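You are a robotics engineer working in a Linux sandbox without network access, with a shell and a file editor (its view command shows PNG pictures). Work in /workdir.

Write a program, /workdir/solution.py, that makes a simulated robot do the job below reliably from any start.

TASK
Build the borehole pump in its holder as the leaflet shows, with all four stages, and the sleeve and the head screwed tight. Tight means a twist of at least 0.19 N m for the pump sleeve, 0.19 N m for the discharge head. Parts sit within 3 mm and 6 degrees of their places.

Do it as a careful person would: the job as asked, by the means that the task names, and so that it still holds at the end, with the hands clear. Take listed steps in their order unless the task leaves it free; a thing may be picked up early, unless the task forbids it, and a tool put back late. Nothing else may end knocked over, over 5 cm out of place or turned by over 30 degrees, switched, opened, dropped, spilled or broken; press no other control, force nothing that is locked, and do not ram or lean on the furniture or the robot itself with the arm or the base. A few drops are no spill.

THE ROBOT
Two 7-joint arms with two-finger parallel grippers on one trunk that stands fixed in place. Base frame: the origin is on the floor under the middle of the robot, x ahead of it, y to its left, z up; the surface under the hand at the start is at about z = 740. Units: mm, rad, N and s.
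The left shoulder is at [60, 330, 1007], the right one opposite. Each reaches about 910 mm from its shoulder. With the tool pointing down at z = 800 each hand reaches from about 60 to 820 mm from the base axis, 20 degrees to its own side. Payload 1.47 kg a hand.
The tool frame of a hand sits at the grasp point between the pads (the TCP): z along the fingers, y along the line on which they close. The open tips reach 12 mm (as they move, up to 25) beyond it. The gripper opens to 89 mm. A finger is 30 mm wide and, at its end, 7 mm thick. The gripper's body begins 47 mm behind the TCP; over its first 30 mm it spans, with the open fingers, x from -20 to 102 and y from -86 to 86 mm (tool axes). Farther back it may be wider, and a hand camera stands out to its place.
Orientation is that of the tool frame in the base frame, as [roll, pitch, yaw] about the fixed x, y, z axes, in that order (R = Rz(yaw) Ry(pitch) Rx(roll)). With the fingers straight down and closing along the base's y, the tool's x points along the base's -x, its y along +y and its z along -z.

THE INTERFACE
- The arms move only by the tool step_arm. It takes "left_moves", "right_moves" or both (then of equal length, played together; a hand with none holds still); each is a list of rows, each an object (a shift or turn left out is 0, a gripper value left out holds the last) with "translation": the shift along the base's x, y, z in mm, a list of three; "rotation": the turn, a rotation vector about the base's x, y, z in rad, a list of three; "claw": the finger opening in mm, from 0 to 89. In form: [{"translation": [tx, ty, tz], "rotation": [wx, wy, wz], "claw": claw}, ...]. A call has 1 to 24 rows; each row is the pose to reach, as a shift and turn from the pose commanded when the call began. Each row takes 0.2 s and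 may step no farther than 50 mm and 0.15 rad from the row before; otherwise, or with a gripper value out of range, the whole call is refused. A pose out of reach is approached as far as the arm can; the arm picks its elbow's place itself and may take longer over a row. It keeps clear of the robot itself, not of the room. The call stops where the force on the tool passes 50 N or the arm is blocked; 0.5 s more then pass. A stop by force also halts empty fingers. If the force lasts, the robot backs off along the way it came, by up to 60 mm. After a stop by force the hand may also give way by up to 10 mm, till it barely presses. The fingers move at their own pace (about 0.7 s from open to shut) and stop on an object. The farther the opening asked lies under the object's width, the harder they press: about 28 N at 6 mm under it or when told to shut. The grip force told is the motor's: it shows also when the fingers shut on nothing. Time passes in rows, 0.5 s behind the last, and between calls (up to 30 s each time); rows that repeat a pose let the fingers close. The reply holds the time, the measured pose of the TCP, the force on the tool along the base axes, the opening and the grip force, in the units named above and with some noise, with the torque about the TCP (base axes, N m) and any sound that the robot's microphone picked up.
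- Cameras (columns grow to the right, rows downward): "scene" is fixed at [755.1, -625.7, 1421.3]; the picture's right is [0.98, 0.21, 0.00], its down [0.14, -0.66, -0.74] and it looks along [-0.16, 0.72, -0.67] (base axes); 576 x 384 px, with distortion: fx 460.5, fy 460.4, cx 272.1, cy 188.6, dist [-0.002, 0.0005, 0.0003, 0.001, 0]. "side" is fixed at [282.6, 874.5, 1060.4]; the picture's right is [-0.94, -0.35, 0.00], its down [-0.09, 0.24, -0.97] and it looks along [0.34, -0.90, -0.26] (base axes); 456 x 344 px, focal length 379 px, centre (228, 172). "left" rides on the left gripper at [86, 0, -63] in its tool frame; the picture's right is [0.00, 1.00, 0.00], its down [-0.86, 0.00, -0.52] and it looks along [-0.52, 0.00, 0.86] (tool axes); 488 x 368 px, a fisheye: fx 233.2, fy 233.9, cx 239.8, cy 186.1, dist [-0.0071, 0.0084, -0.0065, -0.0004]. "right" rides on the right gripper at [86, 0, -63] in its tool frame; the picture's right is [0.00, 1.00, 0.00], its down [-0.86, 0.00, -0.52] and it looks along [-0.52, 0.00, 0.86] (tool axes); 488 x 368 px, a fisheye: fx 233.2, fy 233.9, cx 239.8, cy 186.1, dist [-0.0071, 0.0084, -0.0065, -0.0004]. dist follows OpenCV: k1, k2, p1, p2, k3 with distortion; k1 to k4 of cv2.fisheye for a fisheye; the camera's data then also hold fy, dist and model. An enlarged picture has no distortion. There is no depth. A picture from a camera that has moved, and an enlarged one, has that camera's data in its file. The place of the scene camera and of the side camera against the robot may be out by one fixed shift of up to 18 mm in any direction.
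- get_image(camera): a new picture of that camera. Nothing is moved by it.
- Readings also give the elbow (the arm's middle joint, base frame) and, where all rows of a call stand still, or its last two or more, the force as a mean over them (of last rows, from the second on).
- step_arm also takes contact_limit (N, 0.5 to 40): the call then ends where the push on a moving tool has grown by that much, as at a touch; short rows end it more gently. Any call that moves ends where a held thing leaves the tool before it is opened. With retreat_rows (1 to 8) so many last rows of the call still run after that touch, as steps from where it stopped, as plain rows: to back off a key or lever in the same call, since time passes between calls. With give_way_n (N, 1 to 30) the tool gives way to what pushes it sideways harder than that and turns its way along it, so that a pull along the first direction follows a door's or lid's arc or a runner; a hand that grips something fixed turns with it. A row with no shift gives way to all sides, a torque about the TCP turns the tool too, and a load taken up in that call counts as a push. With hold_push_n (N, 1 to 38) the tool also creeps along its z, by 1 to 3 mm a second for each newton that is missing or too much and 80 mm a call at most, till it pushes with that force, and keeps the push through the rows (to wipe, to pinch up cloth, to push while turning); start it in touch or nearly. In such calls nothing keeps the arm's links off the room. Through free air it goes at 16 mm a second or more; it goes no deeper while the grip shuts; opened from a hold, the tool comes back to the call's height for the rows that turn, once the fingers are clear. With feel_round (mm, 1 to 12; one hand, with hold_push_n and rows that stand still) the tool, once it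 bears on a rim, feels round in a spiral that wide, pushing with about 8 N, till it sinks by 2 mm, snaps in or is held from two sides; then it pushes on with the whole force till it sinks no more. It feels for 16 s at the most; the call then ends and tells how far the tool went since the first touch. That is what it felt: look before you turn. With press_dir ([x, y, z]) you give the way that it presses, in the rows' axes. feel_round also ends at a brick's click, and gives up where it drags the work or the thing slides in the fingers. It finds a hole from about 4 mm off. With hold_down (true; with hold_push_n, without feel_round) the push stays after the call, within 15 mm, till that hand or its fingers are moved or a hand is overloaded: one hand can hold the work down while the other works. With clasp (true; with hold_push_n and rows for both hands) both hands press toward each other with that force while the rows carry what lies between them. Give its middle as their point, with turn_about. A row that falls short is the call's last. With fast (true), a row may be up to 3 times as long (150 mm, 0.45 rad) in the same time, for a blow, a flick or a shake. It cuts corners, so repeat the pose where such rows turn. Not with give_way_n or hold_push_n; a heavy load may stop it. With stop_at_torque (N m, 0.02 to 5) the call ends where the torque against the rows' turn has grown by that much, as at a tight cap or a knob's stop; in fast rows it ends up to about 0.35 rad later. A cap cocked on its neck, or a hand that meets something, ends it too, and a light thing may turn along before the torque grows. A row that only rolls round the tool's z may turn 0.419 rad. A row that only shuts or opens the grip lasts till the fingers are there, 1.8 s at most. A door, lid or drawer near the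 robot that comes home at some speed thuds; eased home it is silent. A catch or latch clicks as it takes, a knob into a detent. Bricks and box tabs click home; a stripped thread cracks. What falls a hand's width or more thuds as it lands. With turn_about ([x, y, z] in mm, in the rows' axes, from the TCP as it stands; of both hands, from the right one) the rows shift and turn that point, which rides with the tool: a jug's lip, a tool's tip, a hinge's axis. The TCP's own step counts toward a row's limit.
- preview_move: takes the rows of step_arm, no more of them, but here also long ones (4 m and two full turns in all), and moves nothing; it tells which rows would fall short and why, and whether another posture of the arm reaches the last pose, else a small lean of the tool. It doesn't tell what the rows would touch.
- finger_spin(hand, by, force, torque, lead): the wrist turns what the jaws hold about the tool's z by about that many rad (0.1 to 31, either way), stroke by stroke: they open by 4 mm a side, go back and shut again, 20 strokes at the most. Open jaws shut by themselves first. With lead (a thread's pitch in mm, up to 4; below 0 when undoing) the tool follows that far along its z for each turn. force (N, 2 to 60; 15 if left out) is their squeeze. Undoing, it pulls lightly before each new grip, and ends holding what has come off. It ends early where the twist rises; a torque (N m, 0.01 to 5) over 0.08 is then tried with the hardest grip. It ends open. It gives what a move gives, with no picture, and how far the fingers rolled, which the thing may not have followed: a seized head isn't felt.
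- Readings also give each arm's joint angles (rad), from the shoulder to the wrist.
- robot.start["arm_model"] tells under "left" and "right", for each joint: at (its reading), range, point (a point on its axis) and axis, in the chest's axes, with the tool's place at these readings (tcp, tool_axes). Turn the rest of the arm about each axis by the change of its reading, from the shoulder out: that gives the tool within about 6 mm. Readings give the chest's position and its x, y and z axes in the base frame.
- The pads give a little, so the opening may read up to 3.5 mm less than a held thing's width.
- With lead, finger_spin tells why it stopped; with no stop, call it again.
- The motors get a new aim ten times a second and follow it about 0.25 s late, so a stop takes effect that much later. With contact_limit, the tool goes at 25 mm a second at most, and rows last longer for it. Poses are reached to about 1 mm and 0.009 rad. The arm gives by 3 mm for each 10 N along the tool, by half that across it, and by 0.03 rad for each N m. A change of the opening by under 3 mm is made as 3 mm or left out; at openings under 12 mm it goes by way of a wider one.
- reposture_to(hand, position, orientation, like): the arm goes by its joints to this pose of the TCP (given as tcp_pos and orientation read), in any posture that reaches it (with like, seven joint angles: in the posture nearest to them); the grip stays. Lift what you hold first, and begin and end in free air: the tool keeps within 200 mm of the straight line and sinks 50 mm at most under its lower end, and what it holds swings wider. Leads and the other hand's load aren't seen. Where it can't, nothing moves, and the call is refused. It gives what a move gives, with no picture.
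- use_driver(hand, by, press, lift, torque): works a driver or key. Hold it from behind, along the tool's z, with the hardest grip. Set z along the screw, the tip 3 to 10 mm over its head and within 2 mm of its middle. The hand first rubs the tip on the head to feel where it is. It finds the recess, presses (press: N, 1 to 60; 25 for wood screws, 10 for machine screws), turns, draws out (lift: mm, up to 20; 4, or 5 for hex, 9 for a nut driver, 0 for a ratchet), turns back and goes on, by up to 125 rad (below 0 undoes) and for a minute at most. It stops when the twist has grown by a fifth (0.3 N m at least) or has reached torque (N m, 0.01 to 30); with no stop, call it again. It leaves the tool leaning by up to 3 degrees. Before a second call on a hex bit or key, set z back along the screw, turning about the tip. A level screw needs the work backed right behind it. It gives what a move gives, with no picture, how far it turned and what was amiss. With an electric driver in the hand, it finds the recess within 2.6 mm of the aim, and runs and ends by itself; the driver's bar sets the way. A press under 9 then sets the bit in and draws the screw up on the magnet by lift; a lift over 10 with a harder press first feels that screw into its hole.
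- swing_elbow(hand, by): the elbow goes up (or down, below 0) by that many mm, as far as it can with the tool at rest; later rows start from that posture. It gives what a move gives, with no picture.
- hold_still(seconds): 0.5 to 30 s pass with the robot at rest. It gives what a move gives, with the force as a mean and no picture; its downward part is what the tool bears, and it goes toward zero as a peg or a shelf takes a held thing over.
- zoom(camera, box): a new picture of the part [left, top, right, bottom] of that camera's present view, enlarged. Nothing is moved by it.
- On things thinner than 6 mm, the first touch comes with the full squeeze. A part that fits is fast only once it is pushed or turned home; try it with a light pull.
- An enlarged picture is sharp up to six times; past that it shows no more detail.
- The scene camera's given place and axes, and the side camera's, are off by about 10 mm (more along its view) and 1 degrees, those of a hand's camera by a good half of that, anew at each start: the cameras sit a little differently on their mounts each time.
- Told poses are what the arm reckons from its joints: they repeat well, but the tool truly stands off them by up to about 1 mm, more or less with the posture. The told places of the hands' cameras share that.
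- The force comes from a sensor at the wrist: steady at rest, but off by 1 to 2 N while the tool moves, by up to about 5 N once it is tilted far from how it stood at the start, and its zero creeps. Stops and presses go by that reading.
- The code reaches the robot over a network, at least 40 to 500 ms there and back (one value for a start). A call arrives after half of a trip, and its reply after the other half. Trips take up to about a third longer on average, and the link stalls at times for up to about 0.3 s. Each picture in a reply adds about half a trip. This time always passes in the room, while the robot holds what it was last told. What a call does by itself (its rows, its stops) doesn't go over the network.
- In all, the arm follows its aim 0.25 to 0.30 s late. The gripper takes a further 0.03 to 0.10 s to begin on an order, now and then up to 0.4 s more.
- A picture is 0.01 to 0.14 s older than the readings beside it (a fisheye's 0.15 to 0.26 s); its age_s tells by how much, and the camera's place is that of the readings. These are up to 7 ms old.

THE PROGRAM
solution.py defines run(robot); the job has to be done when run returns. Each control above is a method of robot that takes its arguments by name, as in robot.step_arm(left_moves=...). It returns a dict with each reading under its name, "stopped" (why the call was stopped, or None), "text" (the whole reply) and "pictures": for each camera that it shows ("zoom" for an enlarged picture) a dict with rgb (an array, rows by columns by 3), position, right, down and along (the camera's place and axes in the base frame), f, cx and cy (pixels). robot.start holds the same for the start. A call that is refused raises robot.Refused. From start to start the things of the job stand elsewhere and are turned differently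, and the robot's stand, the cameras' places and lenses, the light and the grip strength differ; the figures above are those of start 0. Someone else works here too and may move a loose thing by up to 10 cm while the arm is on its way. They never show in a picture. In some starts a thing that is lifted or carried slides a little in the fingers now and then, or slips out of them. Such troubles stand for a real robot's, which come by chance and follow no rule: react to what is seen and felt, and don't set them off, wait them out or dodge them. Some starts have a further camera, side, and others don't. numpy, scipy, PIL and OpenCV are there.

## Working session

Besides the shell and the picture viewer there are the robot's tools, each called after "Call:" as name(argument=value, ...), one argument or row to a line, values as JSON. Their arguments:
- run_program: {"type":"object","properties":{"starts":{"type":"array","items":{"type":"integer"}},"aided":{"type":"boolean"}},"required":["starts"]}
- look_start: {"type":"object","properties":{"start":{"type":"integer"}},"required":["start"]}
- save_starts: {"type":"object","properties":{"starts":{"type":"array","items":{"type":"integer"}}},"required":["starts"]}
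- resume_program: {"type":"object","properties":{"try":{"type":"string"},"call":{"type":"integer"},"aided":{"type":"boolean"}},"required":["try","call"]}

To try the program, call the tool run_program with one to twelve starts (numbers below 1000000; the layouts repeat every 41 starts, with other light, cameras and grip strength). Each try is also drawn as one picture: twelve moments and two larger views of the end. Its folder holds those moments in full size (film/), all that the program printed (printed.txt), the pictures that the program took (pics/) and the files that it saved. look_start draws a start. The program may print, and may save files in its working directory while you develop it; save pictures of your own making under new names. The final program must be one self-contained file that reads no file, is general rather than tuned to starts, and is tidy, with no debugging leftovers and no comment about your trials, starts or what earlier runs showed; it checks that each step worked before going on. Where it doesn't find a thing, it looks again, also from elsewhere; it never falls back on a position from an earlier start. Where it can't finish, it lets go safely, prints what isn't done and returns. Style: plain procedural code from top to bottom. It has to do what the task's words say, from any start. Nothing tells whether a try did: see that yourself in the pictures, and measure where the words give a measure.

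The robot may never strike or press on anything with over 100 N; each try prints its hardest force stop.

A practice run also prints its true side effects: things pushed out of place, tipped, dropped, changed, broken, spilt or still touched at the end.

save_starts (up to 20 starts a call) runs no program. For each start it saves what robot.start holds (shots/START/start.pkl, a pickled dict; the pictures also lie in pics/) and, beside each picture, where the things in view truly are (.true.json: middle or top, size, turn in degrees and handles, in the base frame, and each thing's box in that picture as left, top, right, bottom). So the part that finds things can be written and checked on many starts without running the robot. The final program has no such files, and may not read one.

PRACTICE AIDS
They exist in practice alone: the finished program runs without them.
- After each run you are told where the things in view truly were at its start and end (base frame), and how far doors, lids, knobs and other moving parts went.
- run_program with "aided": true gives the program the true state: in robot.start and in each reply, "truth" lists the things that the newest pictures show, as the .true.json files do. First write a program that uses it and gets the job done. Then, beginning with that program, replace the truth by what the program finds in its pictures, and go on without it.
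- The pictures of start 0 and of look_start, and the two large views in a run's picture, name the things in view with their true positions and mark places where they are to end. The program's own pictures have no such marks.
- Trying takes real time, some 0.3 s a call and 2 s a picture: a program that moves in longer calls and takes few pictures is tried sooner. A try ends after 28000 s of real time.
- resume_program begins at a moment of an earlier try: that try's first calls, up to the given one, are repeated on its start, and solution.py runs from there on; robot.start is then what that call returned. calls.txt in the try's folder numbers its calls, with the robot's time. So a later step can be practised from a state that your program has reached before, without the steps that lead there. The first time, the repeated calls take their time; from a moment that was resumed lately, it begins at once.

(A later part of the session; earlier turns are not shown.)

```bash
cd /workdir && ls && wc -l src/*.py && cat mk.sh && cat src/a_head.py src/b_arm.py
```

```text
__pycache__
cal0.py
cam.py
dev.py
e.py
last.sh
lib0.py
mk.sh
mont.py
pics
prof.py
runs
shots
solution.py
src
start0
stats.py
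t1.py
t10.py
t11.py
t12.py
t13.py
t14.py
t15.py
t16.py
t17.py
t18.py
t19.py
t2.py
t20.py
t21.py
t3.py
t4.py
t5.py
t6.py
t7.py
t8.py
t9.py
tmp
   24 src/a_head.py
  170 src/b_arm.py
   51 src/c_cam.py
   58 src/d_shape.py
  100 src/e_see.py
  318 src/f_find.py
  246 src/g_plan.py
  155 src/h_hold.py
  231 src/i_build.py
   90 src/j_sleeve.py
   64 src/l_notes.py
   35 src/m_survey.py
   57 src/y_drop.py
   15 src/z_main.py
 1614 total
#!/bin/bash
cd /workdir; cat src/[a-l]_*.py src/${1:-z_main.py} > solution.py; python3 -m pyflakes solution.py 2>/dev/null || python3 -m py_compile solution.py; wc -l solution.py
"""Builds the borehole pump in its holder, in the order of the leaflet. Units: mm, rad, N."""
from itertools import product
from types import SimpleNamespace

import cv2
import numpy as np
from scipy.optimize import least_squares
from scipy.spatial.transform import Rotation

HANDS = ('left', 'right')
SIDE = {'left': 1, 'right': -1}
TABLE = 740.0
UP = np.array([0.0, 0.0, 1.0])
DOWN = np.diag([-1.0, 1.0, -1.0])
CAMERA_PLACE = np.array([86.0, 0.0, -63.0])
CAMERA_AXES = np.array([[0, 1, 0], [-0.855, 0, -0.5186], [-0.5186, 0, 0.855]]).T

S = SimpleNamespace()


class Trouble(Exception):
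    """A step went wrong; the text tells how."""


# ---------------------------------------------------------------- arms

def call(name, **args):
    """Runs one of the robot's controls, keeps its readings and notices a part that is lost."""
    reply = traced(name, args)  # note
    if 'left_tcp_pos' in reply:
        S.now = reply
    if S.held and S.now[S.held.hand + '_grip_width'] < S.held.width - 4.5:
        S.loose, S.held = (S.held.hand, carried()), None
        raise Trouble(f'the {S.loose[1].kind} slipped out of the fingers')
    return reply


def pose(hand):
    return (np.array(S.now[hand + '_tcp_pos']),
            Rotation.from_euler('xyz', S.now[hand + '_orientation']).as_matrix())


def turn(vector):
    return Rotation.from_rotvec(vector).as_matrix()


def heading(yaw):
    return np.array([np.cos(yaw), np.sin(yaw), 0.0])


def aim(yaw, tilt=0.0, roll=0.0):
    """Tool axes. The camera looks toward yaw; a tilt lifts the camera, a roll lifts one finger."""
    return turn([0, 0, yaw]) @ turn([roll, 0, 0]) @ turn([0, tilt, 0]) @ DOWN


def shoulder(hand):
    return S.chest + S.arms[hand]['point'][0]


def bearing(hand, place):
    way = np.asarray(place)[:2] - shoulder(hand)[:2]
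    return np.arctan2(way[1], way[0])


def chain(hand, joints):
    """Tool poses, joint axes and points on them for rows of joint angles."""
    arm = S.arms[hand]
    rot, shift = np.tile(np.eye(3), (len(joints), 1, 1)), np.tile(S.chest, (len(joints), 1))
    axes, points = [], []
    for k in range(7):
        axes.append(rot @ arm['axis'][k])
        points.append(rot @ arm['point'][k] + shift)
        step = turn(axes[k] * (joints[:, k, None] - arm['at'][k]))
        rot = step @ rot
        shift = np.einsum('nij,nj->ni', step, shift - points[k]) + points[k]
    return (rot @ arm['tcp'] + shift, rot @ np.transpose(arm['tool_axes']),
            np.stack(axes, 1), np.stack(points, 1))


def posture(hand, places, rots):
    """Elbow-up joint angles for tool poses, and how strained each is (infinite: out of reach)."""
    places, rots = np.reshape(places, (-1, 3)), np.reshape(rots, (-1, 3, 3))
    wrist = places - 247 * rots[:, :, 2] - shoulder(hand)
    toward = np.arctan2(wrist[:, 1], wrist[:, 0])
    joints = np.tile([0, 0.3, 0, 1.5, 0, 1.2, 0], (len(places), 1))
    joints[:, 0] = -SIDE[hand] * toward
    yaw = np.arctan2(-rots[:, 0, 1], rots[:, 1, 1])
    joints[:, 6] = SIDE[hand] * ((yaw - toward) % (2 * np.pi) - np.pi)
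    free = [0, 1, 3, 4, 5, 6]
    for _ in range(25):
        tcp, rot, axes, points = chain(hand, joints)
        miss = np.hstack([(places - tcp) / 300,
                          Rotation.from_matrix(rots @ rot.transpose(0, 2, 1)).as_rotvec()])
        jac = np.concatenate([np.cross(axes, tcp[:, None] - points) / 300, axes], 2)[:, free]
        step = np.linalg.solve(jac @ jac.transpose(0, 2, 1) + 0.002 * np.eye(6),
                               jac @ miss[..., None])[..., 0]
        joints[:, free] += step / np.maximum(1, np.abs(step).max(1, keepdims=True) / 0.4)
    low, high = np.transpose(S.arms[hand]['range'])
    room = np.minimum(joints - low, high - joints).min(1)
    strain = (np.maximum(0, 0.95 - joints[:, 3]) * 4 + np.maximum(0, 0.5 - joints[:, 5]) * 3
              + np.maximum(0, np.abs(joints[:, 6]) - 1.8) + np.maximum(0, np.abs(joints[:, 4]) - 1))
    reached = (np.linalg.norm(miss, axis=1) < 0.005) & (room > 0.3) & (joints[:, 3] > 0.42)
    return joints, np.where(reached, strain, np.inf)


def line(hand, place, rot=None, claw=None, touch=None):
    """Moves the tool straight to a pose. Returns True if the move was stopped on the way."""
    for _ in range(4):
        here, now = pose(hand)
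        shift = np.asarray(place) - here
        spin = Rotation.from_matrix((now if rot is None else rot) @ now.T).as_rotvec()
        count = int(max(np.linalg.norm(shift) / (5 if touch else 40), np.linalg.norm(spin) / 0.12)) + 1
        rows = [{'translation': (shift * i / count).tolist(), 'rotation': (spin * i / count).tolist()}
                for i in range(1, min(count, 23) + 1)]
        if claw is not None:
            rows = [dict(row, claw=float(claw)) for row in rows]
        limit = {'contact_limit': touch} if touch else {}
        if call('step_arm', **{hand + '_moves': rows + rows[-1:]}, **limit)['stopped']:
            return True
        if count <= 23:
            break
    return False


def arrived(hand, place, within=3.0):
    return np.linalg.norm(pose(hand)[0] - place) < within


def fingers(hand, opening):
    call('step_arm', **{hand + '_moves': [{'claw': float(np.clip(opening, 0, 89))}] * 2})
    return S.now[hand + '_grip_width']


def hull(hand):
    """Points on the hand and on what it holds, in the tool's axes."""
    points = gripper(S.now[hand + '_grip_width'])
    if S.held and S.held.hand == hand:
        skin = np.vstack([ring(*corner)[::3] for corner in corners(S.held.kind)])
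        points = np.vstack([points, S.held.place + skin @ S.held.rot.T])
    return points


def over(hand, place, rot):
    """The point at travel height over a place, drawn in to where the arm has room, and its posture."""
    skin = hull(hand) @ rot.T
    points = shoulder(hand) + np.linspace(1, 0.6, 11)[:, None] * (place - shoulder(hand))
    points[:, 2] = max(max(stack_top(), TABLE + 150) + 50 - skin[:, 2].min(), place[2])
    joints, strain = posture(hand, points, [rot] * 11)
    clear = room(np.linspace(place, points, 6)[2:, :, None] + skin).min((0, 2))
    best = np.argmin(np.clip(strain, 0.3, 9) + 0.1 * np.arange(11) + np.maximum(20 - clear, 0))
    return points[best], joints[best]


def swing(hand, place, rot, splits=3):
    """Goes by the joints to over a place, by way of poses between where the hand would sag too near."""
    top, joints = over(hand, place, rot)
    tcps, rots = chain(hand, np.linspace(S.now[hand + '_joint angles'], joints, 13))[:2]
    clear = room(tcps[:, None] + hull(hand) @ rots.transpose(0, 2, 1)).min(1)
    note('swing', hand, splits, clear.min(), tcps[:, 2].min() - min(tcps[[0, -1], 2])) if clear.min() < 40 else 0
    if clear.min() >= min(30, clear[0] - 3, clear[-1] - 3) or splits == 0:
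        try:
            call('reposture_to', hand=hand, position=top.tolist(), like=joints.tolist(),
                 orientation=Rotation.from_matrix(rot).as_euler('xyz').tolist())
            return
        except S.robot.Refused:
            if splits == 0:
                raise Trouble(f'the {hand} arm finds no way to its aim')
    swing(hand, (tcps[0] + top) / 2, rots[6], splits - 1)
    swing(hand, place, rot, splits - 1)


def travel(hand, place, rot, claw=None):
    """Takes the tool up, across and down to a pose in free air; the other arm makes way."""
    if not np.allclose(place, parking(hand)):
        park(HANDS[hand == 'left'])
    top = over(hand, *pose(hand))[0]
    if top[2] > pose(hand)[0][2] + 5:
        line(hand, top)
    swing(hand, place, rot)
    if claw is not None or not arrived(hand, place):
        line(hand, place, rot, claw)
    if not arrived(hand, place, 5):
        raise Trouble(f'the {hand} hand does not reach its aim')


def parking(hand):
    return shoulder(hand) + [280, 130 * SIDE[hand], 30]


def park(hand):
    if not arrived(hand, parking(hand), 10):
        travel(hand, parking(hand), aim(np.pi))
```

```bash
cd /workdir && cat src/c_cam.py src/d_shape.py src/e_see.py
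```

```text
# ---------------------------------------------------------------- pictures

def corrected(view, error):
    """The view with its camera shifted and turned by a mounting error."""
    return dict(view, eye=view['told_eye'] + view['told_axes'] @ error[:3],
                axes=view['told_axes'] @ turn(error[3:6]))


def project(view, points):
    local = (points - view['eye']) @ view['axes']
    return local[..., :2] * (view['f'] / np.maximum(local[..., 2:], 1.0)) + view['centre']


def look(hand, target, radius):
    """An enlarged picture of a ball round the target from the hand's camera."""
    tcp, rot = pose(hand)
    lens = S.lens[hand]
    camera = corrected({'told_eye': tcp + rot @ CAMERA_PLACE, 'told_axes': rot @ CAMERA_AXES},
                       S.mount[hand])
    local = (target - camera['eye']) @ camera['axes']
    off = max(np.hypot(*local[:2]), 1e-6)
    middle = local[:2] / off * np.arctan2(off, local[2]) * lens['f'] + [lens['cx'], lens['cy']]
    half = lens['f'] * np.arctan(radius / np.linalg.norm(local))
    middle = np.clip(middle, half, np.array(lens['rgb'].shape[1::-1]) - half)
    box = [int(v) for v in (*(middle - half), *(middle + half))]
    return prepared(call('zoom', camera=hand, box=box)['pictures']['zoom'], S.mount[hand])


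def edge_field(rgb):
    """Edges as complex numbers: the size tells how clear they are, the angle is their doubled way."""
    level = np.log(rgb + 25)
    across, down = cv2.Sobel(level, -1, 1, 0) / 8, cv2.Sobel(level, -1, 0, 1) / 8
    power = (across ** 2 + down ** 2).sum(2) + 0.03 ** 2
    return ((down ** 2 - across ** 2).sum(2) - 2j * (across * down).sum(2)) / power


def prepared(picture, error):
    """A view: the camera, the smoothed picture, its edges and the colour of the table in it."""
    rgb = cv2.GaussianBlur(np.asarray(picture['rgb'], np.float32), (0, 0), 0.9)
    u, _, vt = np.linalg.svd(np.transpose([picture['right'], picture['down'], picture['along']]))
    return corrected({'told_eye': np.array(picture['position']), 'told_axes': u @ vt,
                      'f': picture['f'], 'centre': np.array([picture['cx'], picture['cy']]),
                      'rgb': rgb, 'edges': edge_field(rgb), 'free': np.ones(rgb.shape[:2], np.float32),
                      'grey': np.median(rgb[::4, ::4], (0, 1))}, error)


def viewpoint(target, rot, slant, distance):
    """Where the tool stands for its camera to see the target, slant away from the tool's axis."""
    return target - rot @ (CAMERA_PLACE + distance * np.array([-np.sin(slant), 0, np.cos(slant)]))


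# Sections of the parts: (radius, height) corners, counter-clockwise. A third entry marks a corner
# that shows as an edge from every side.
SECTION = {
    'body': [(0, 0), (28.5, 0), (28.5, 8), (29, 8), (29, 9.8, 1), (25.3, 10), (25.3, 13), (15, 13),
             (15, 33.3), (25.3, 33.3), (25.3, 44.5), (23.8, 46, 1), (5.5, 46), (5.5, 123), (4, 126), (4, 144),
             (2, 146), (0, 146)],
    'screen': [(26.2, 0, 1), (28.9, 0, 1), (28.9, 24, 1), (26.2, 24, 1)],
    'impeller': [(5.6, 0, 1), (19.9, 0, 1), (19.9, 9, 1), (11.8, 9.8, 1), (11.8, 2), (8.5, 2), (8.5, 18.3),
                 (7.8, 19), (5.6, 19, 1)],
    'diffuser': [(21, 1), (22, 0, 1), (24.8, 0, 1), (25.3, 0.5), (25.3, 19), (24.3, 20), (22.3, 20), (22.3, 15), (11, 15),
                 (11, 20), (9, 20, 1), (9, 12, 1), (21, 12)],
    'spider': [(7.3, 1), (8.3, 0), (11.5, 0), (11.5, 6), (21, 6), (21, 0), (24.3, 0), (25.3, 1), (25.3, 15),
               (24.3, 16), (21, 16), (21, 10), (11.5, 10), (11.5, 16), (8.3, 16), (7.3, 15)],
    'bush': [(4.3, 0, 1), (6, 0), (7, 1), (7, 16), (8.9, 16), (8.9, 23.2), (8.1, 24, 1), (4.3, 24, 1)],
    'seat': [(9.6, 1.5), (11, 0, 1), (24.8, 0, 1), (25.3, 0.5), (25.3, 17), (24.4, 18), (14.5, 18.2, 1), (12.5, 18.2, 1),
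             (9.6, 15.3)],
    'poppet': [(0, 0), (7.5, 0), (9, 1.5), (9, 7.5), (15, 7.5), (15, 11), (13, 12.3), (6, 12.3), (6, 27),
               (5, 28), (0, 28)],
    'sleeve': [(26.2, 0, 1), (28.9, 0, 1), (28.9, 136, 1), (26.2, 136, 1)],
    'head': [(18, 0, 1), (24, 0), (25.5, 1.5), (25.5, 8.2), (28.9, 8.2), (28.9, 21.5), (26.5, 24, 1),
             (21.3, 24), (21.3, 43), (20.5, 44), (14.3, 44, 1), (12.9, 42.6, 1), (12.9, 22), (18, 22)],
}

# How the parts are told apart: a rim that shows from above and a ring on the top (radius, height);
# the ranges of that ring's red, blue and brightness against the table, and of the middle's unevenness.
LOOKS = {
    'body': ((24.5, 46), (15, 46), (-0.06, 0.05), (-0.07, 0.07), (-0.4, 0.9), (0.17, 9)),
    'screen': ((27.5, 24), (27.5, 24), (-0.06, 0.05), (-0.07, 0.07), (-0.4, 0.9), (0, 0.07)),
    'impeller': ((19.9, 9), (16, 9.4), (-0.04, 0.07), (-0.16, -0.04), (0.3, 0.8), (0, 9)),
    'diffuser': ((24.8, 19), (17, 17), (-0.5, -0.12), (0.13, 0.4), (-0.5, 0.1), (0, 9)),
    'spider': ((24.8, 15), (16, 12), (-0.05, 0.1), (-0.1, 0.05), (-2.5, -0.6), (0, 9)),
    'bush': ((8.7, 23), (6.8, 24), (-0.05, 0.28), (-0.8, -0.1), (-0.5, 0.8), (0, 9)),
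    'seat': ((25, 17), (20, 18), (-0.7, -0.28), (-0.55, -0.28), (-0.2, 0.4), (0, 9)),
    'poppet': ((15, 10), (9, 12.3), (0.08, 0.22), (-1.3, -0.7), (0.0, 0.5), (0, 9)),
    'head': ((28.5, 22), (25, 24), (0.05, 0.32), (-1.0, -0.25), (-0.6, 0.7), (0, 9)),
}

# Where a standing part is gripped: its width there, the finger tips' height, and the lowest they may come.
GRIP = {'body': (10, 80, 50), 'screen': (57.5, 14, 2), 'impeller': (40, 1.5, 1.5), 'diffuser': (50, 10, 2),
        'spider': (50, 6, 2), 'bush': (17.7, 16, 2), 'seat': (50.4, 8, 2), 'poppet': (12, 16, 13.5),
        'sleeve': (58, 107, 2), 'head': (57, 11, 2)}
# For a part that does not stand: the heights at which it can be gripped, and its axis' tilt when it lies.
BANDS = {'body': [62, 75], 'screen': [12], 'impeller': [4.5], 'diffuser': [10], 'spider': [8], 'bush': [20],
         'seat': [9], 'poppet': [21], 'sleeve': [40, 68, 96], 'head': [15]}
LYING = dict.fromkeys(SECTION, np.pi / 2) | {'body': 1.69, 'bush': 1.45, 'poppet': 0.84}
UPRIGHT_GRIPS = [(0, 0), (0.26, 0), (-0.26, 0), (0.44, 0), (-0.44, 0), (0.62, 0), (0, 9), (0, -9), (0.8, 0)]

# The leaflet's order, with the height of each part's foot over the table once it is in place.
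STEPS = [('body', 8), ('screen', 18), ('impeller', 54), ('diffuser', 54), ('impeller', 74), ('diffuser', 74),
         ('impeller', 94), ('diffuser', 94), ('impeller', 114), ('diffuser', 114), ('spider', 134),
         ('bush', 134), ('seat', 150), ('poppet', 161), ('sleeve', 42), ('head', 170)]
# How far short of its seat a part may stop and yet be guided home when it is let go.
SLACK = {'body': 4, 'impeller': 14, 'diffuser': 14, 'bush': 10, 'seat': 7, 'poppet': 4}
THREAD = {'sleeve': 5.0, 'head': 4.0}
PITCH = 1.5
TIGHT = 0.19


# ---------------------------------------------------------------- outlines

def corners(kind):
    return np.array([corner[:2] for corner in SECTION[kind]], float)


def outline(kind, eye, spacing=3.0):
    """Points and tangents of the edges that a part shows to an eye, in the part's own axes."""
    section = corners(kind)
    sides = np.roll(section, -1, 0) - section
    normals = sides[:, ::-1] * [1, -1]
    far, toward = np.hypot(*eye[:2]), np.arctan2(eye[1], eye[0])
    rows = []
    for i, (r, z) in enumerate(section):
        angles = np.linspace(-np.pi, np.pi, int(2 * np.pi * r / spacing), endpoint=False)
        facing = [n[0] * (far * np.cos(angles) - r) + n[1] * (eye[2] - z) > 0
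                  for n in (normals[i - 1], normals[i])]
        convex = normals[i - 1] @ sides[i] < 0
        shown = facing[0] | facing[1] if len(SECTION[kind][i]) > 2 else (facing[0] != facing[1]) & convex
        rows += [(r, z, a, 0, 0, 1) for a in angles[shown]]
        if normals[i, 0] > 0:
            grazing = (r - normals[i, 1] / normals[i, 0] * (eye[2] - z)) / max(far, 1e-6)
            length = np.linalg.norm(sides[i])
            count = int(length * far / np.linalg.norm(eye) / spacing + 0.5) * (abs(grazing) < 1)
            rows += [(*(section[i] + sides[i] * (k + 0.5) / count), sign * np.arccos(grazing),
                      *(sides[i] / length), 0) for k in range(count) for sign in (1, -1)]
    r, z, angle, outward, upward, round_ = np.transpose(rows)
    cos, sin = np.cos(angle + toward), np.sin(angle + toward)
    points = np.stack([r * cos, r * sin, z], 1)
    tangents = np.stack([outward * cos - round_ * sin, outward * sin + round_ * cos, upward], 1)
    solid = cv2.fillPoly(np.zeros((640, 160), np.uint8), [np.int32(section * 4)], 1)
    solid = cv2.erode(solid, np.ones((3, 3), np.uint8))
    rays = (eye - points) / np.linalg.norm(eye - points, axis=1, keepdims=True)
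    probes = points[:, None] + rays[:, None] * np.geomspace(1.5, 140, 60)[:, None]
    hidden = sample(solid, np.stack([np.hypot(probes[..., 0], probes[..., 1]), probes[..., 2]], -1) * 4)
    return points[~hidden.any(1)], tangents[~hidden.any(1)]


def sample(image, pixels):
    """Nearest pixel values, zero outside the image."""
    u, v = np.rint(pixels[..., 0]).astype(int), np.rint(pixels[..., 1]).astype(int)
    inside = (u >= 0) & (u < image.shape[1]) & (v >= 0) & (v < image.shape[0])
    values = image[v * inside, u * inside]
    values[~inside] = 0
    return values


def edge_match(view, points, tangents):
    """How well the picture's edges follow these points (last but one axis): 0 to 1."""
    pixels = project(view, points)
    along = (project(view, points + 0.2 * tangents) - pixels) @ [1, 1j]
    doubled = along ** 2 / (np.abs(along) ** 2 + 1e-9)
    return (sample(view['edges'], pixels) * doubled.conj()).real.mean(-1)


def softened(view, blur):
    edges = view['edges']
    return dict(view, edges=cv2.GaussianBlur(edges.real, (0, 0), blur) + 1j * cv2.GaussianBlur(edges.imag, (0, 0), blur))


def edge_pixels(view, points, tangents, reach):
    """The picture's nearest strong edge across each point: pixels, normals and weights."""
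    pixels = project(view, points)
    along = project(view, points + 0.2 * tangents) - pixels
    along /= np.linalg.norm(along, axis=1, keepdims=True) + 1e-9
    across = along[:, ::-1] * [1, -1]
    scale = view['f'] / np.median((points - view['eye']) @ view['axes'][:, 2])
    reach = max(reach * scale, 1.0)
    steps = np.arange(-np.ceil(2 * reach) - 1, np.ceil(2 * reach) + 1.1, 0.5)
    strips = [np.float32(pixels[:, None] + steps[:, None] * across[:, None] + side * along[:, None])
              for side in (-1.5, 0, 1.5)]
    colour = np.mean([cv2.remap(view['rgb'], strip, None, cv2.INTER_LINEAR,
                                borderMode=cv2.BORDER_REPLICATE) for strip in strips], 0)
    slope = np.linalg.norm(colour[:, 2:] - colour[:, :-2], axis=2)
    before, at, after = slope[:, :-2], slope[:, 1:-1], slope[:, 2:]
    rank = np.sqrt(at) * (at >= before) * (at >= after) * np.exp(-0.5 * (steps[2:-2] / reach) ** 2)
    best = (np.arange(len(points)), rank.argmax(1))
    bend = np.minimum(before[best] - 2 * at[best] + after[best], -1e-6)
    offset = steps[2:-2][best[1]] + np.clip(0.25 * (before[best] - after[best]) / bend, -0.5, 0.5)
    inside = sample(np.ones(view['rgb'].shape[:2]), pixels)
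    weight = np.minimum(at[best] / (0.06 * colour.mean((1, 2)) + 1), 1) * inside * (rank.max(1) > 0)
    return pixels + offset[:, None] * across, across, weight / scale


def refine(sights, start, steps, reaches=(1.5, 0.8, 0.5)):
    """Fits numbers to edges. sights(numbers) gives a (view, points, tangents) for each picture."""
    numbers, steps = np.array(start, float), np.array(steps, float)
    for reach in reaches:
        found = [edge_pixels(*sight, reach) for sight in sights(numbers)]

        def misses(change):
            return np.concatenate(
                [((project(view, points) - pixels) * across).sum(1) * weight
                 for (view, points, _), (pixels, across, weight) in zip(sights(numbers + change * steps), found)]
                + [0.05 * change])
        numbers = numbers + steps * least_squares(misses, np.zeros(len(steps)), loss='cauchy',
                                                  f_scale=reach / 2).x
    return numbers
```

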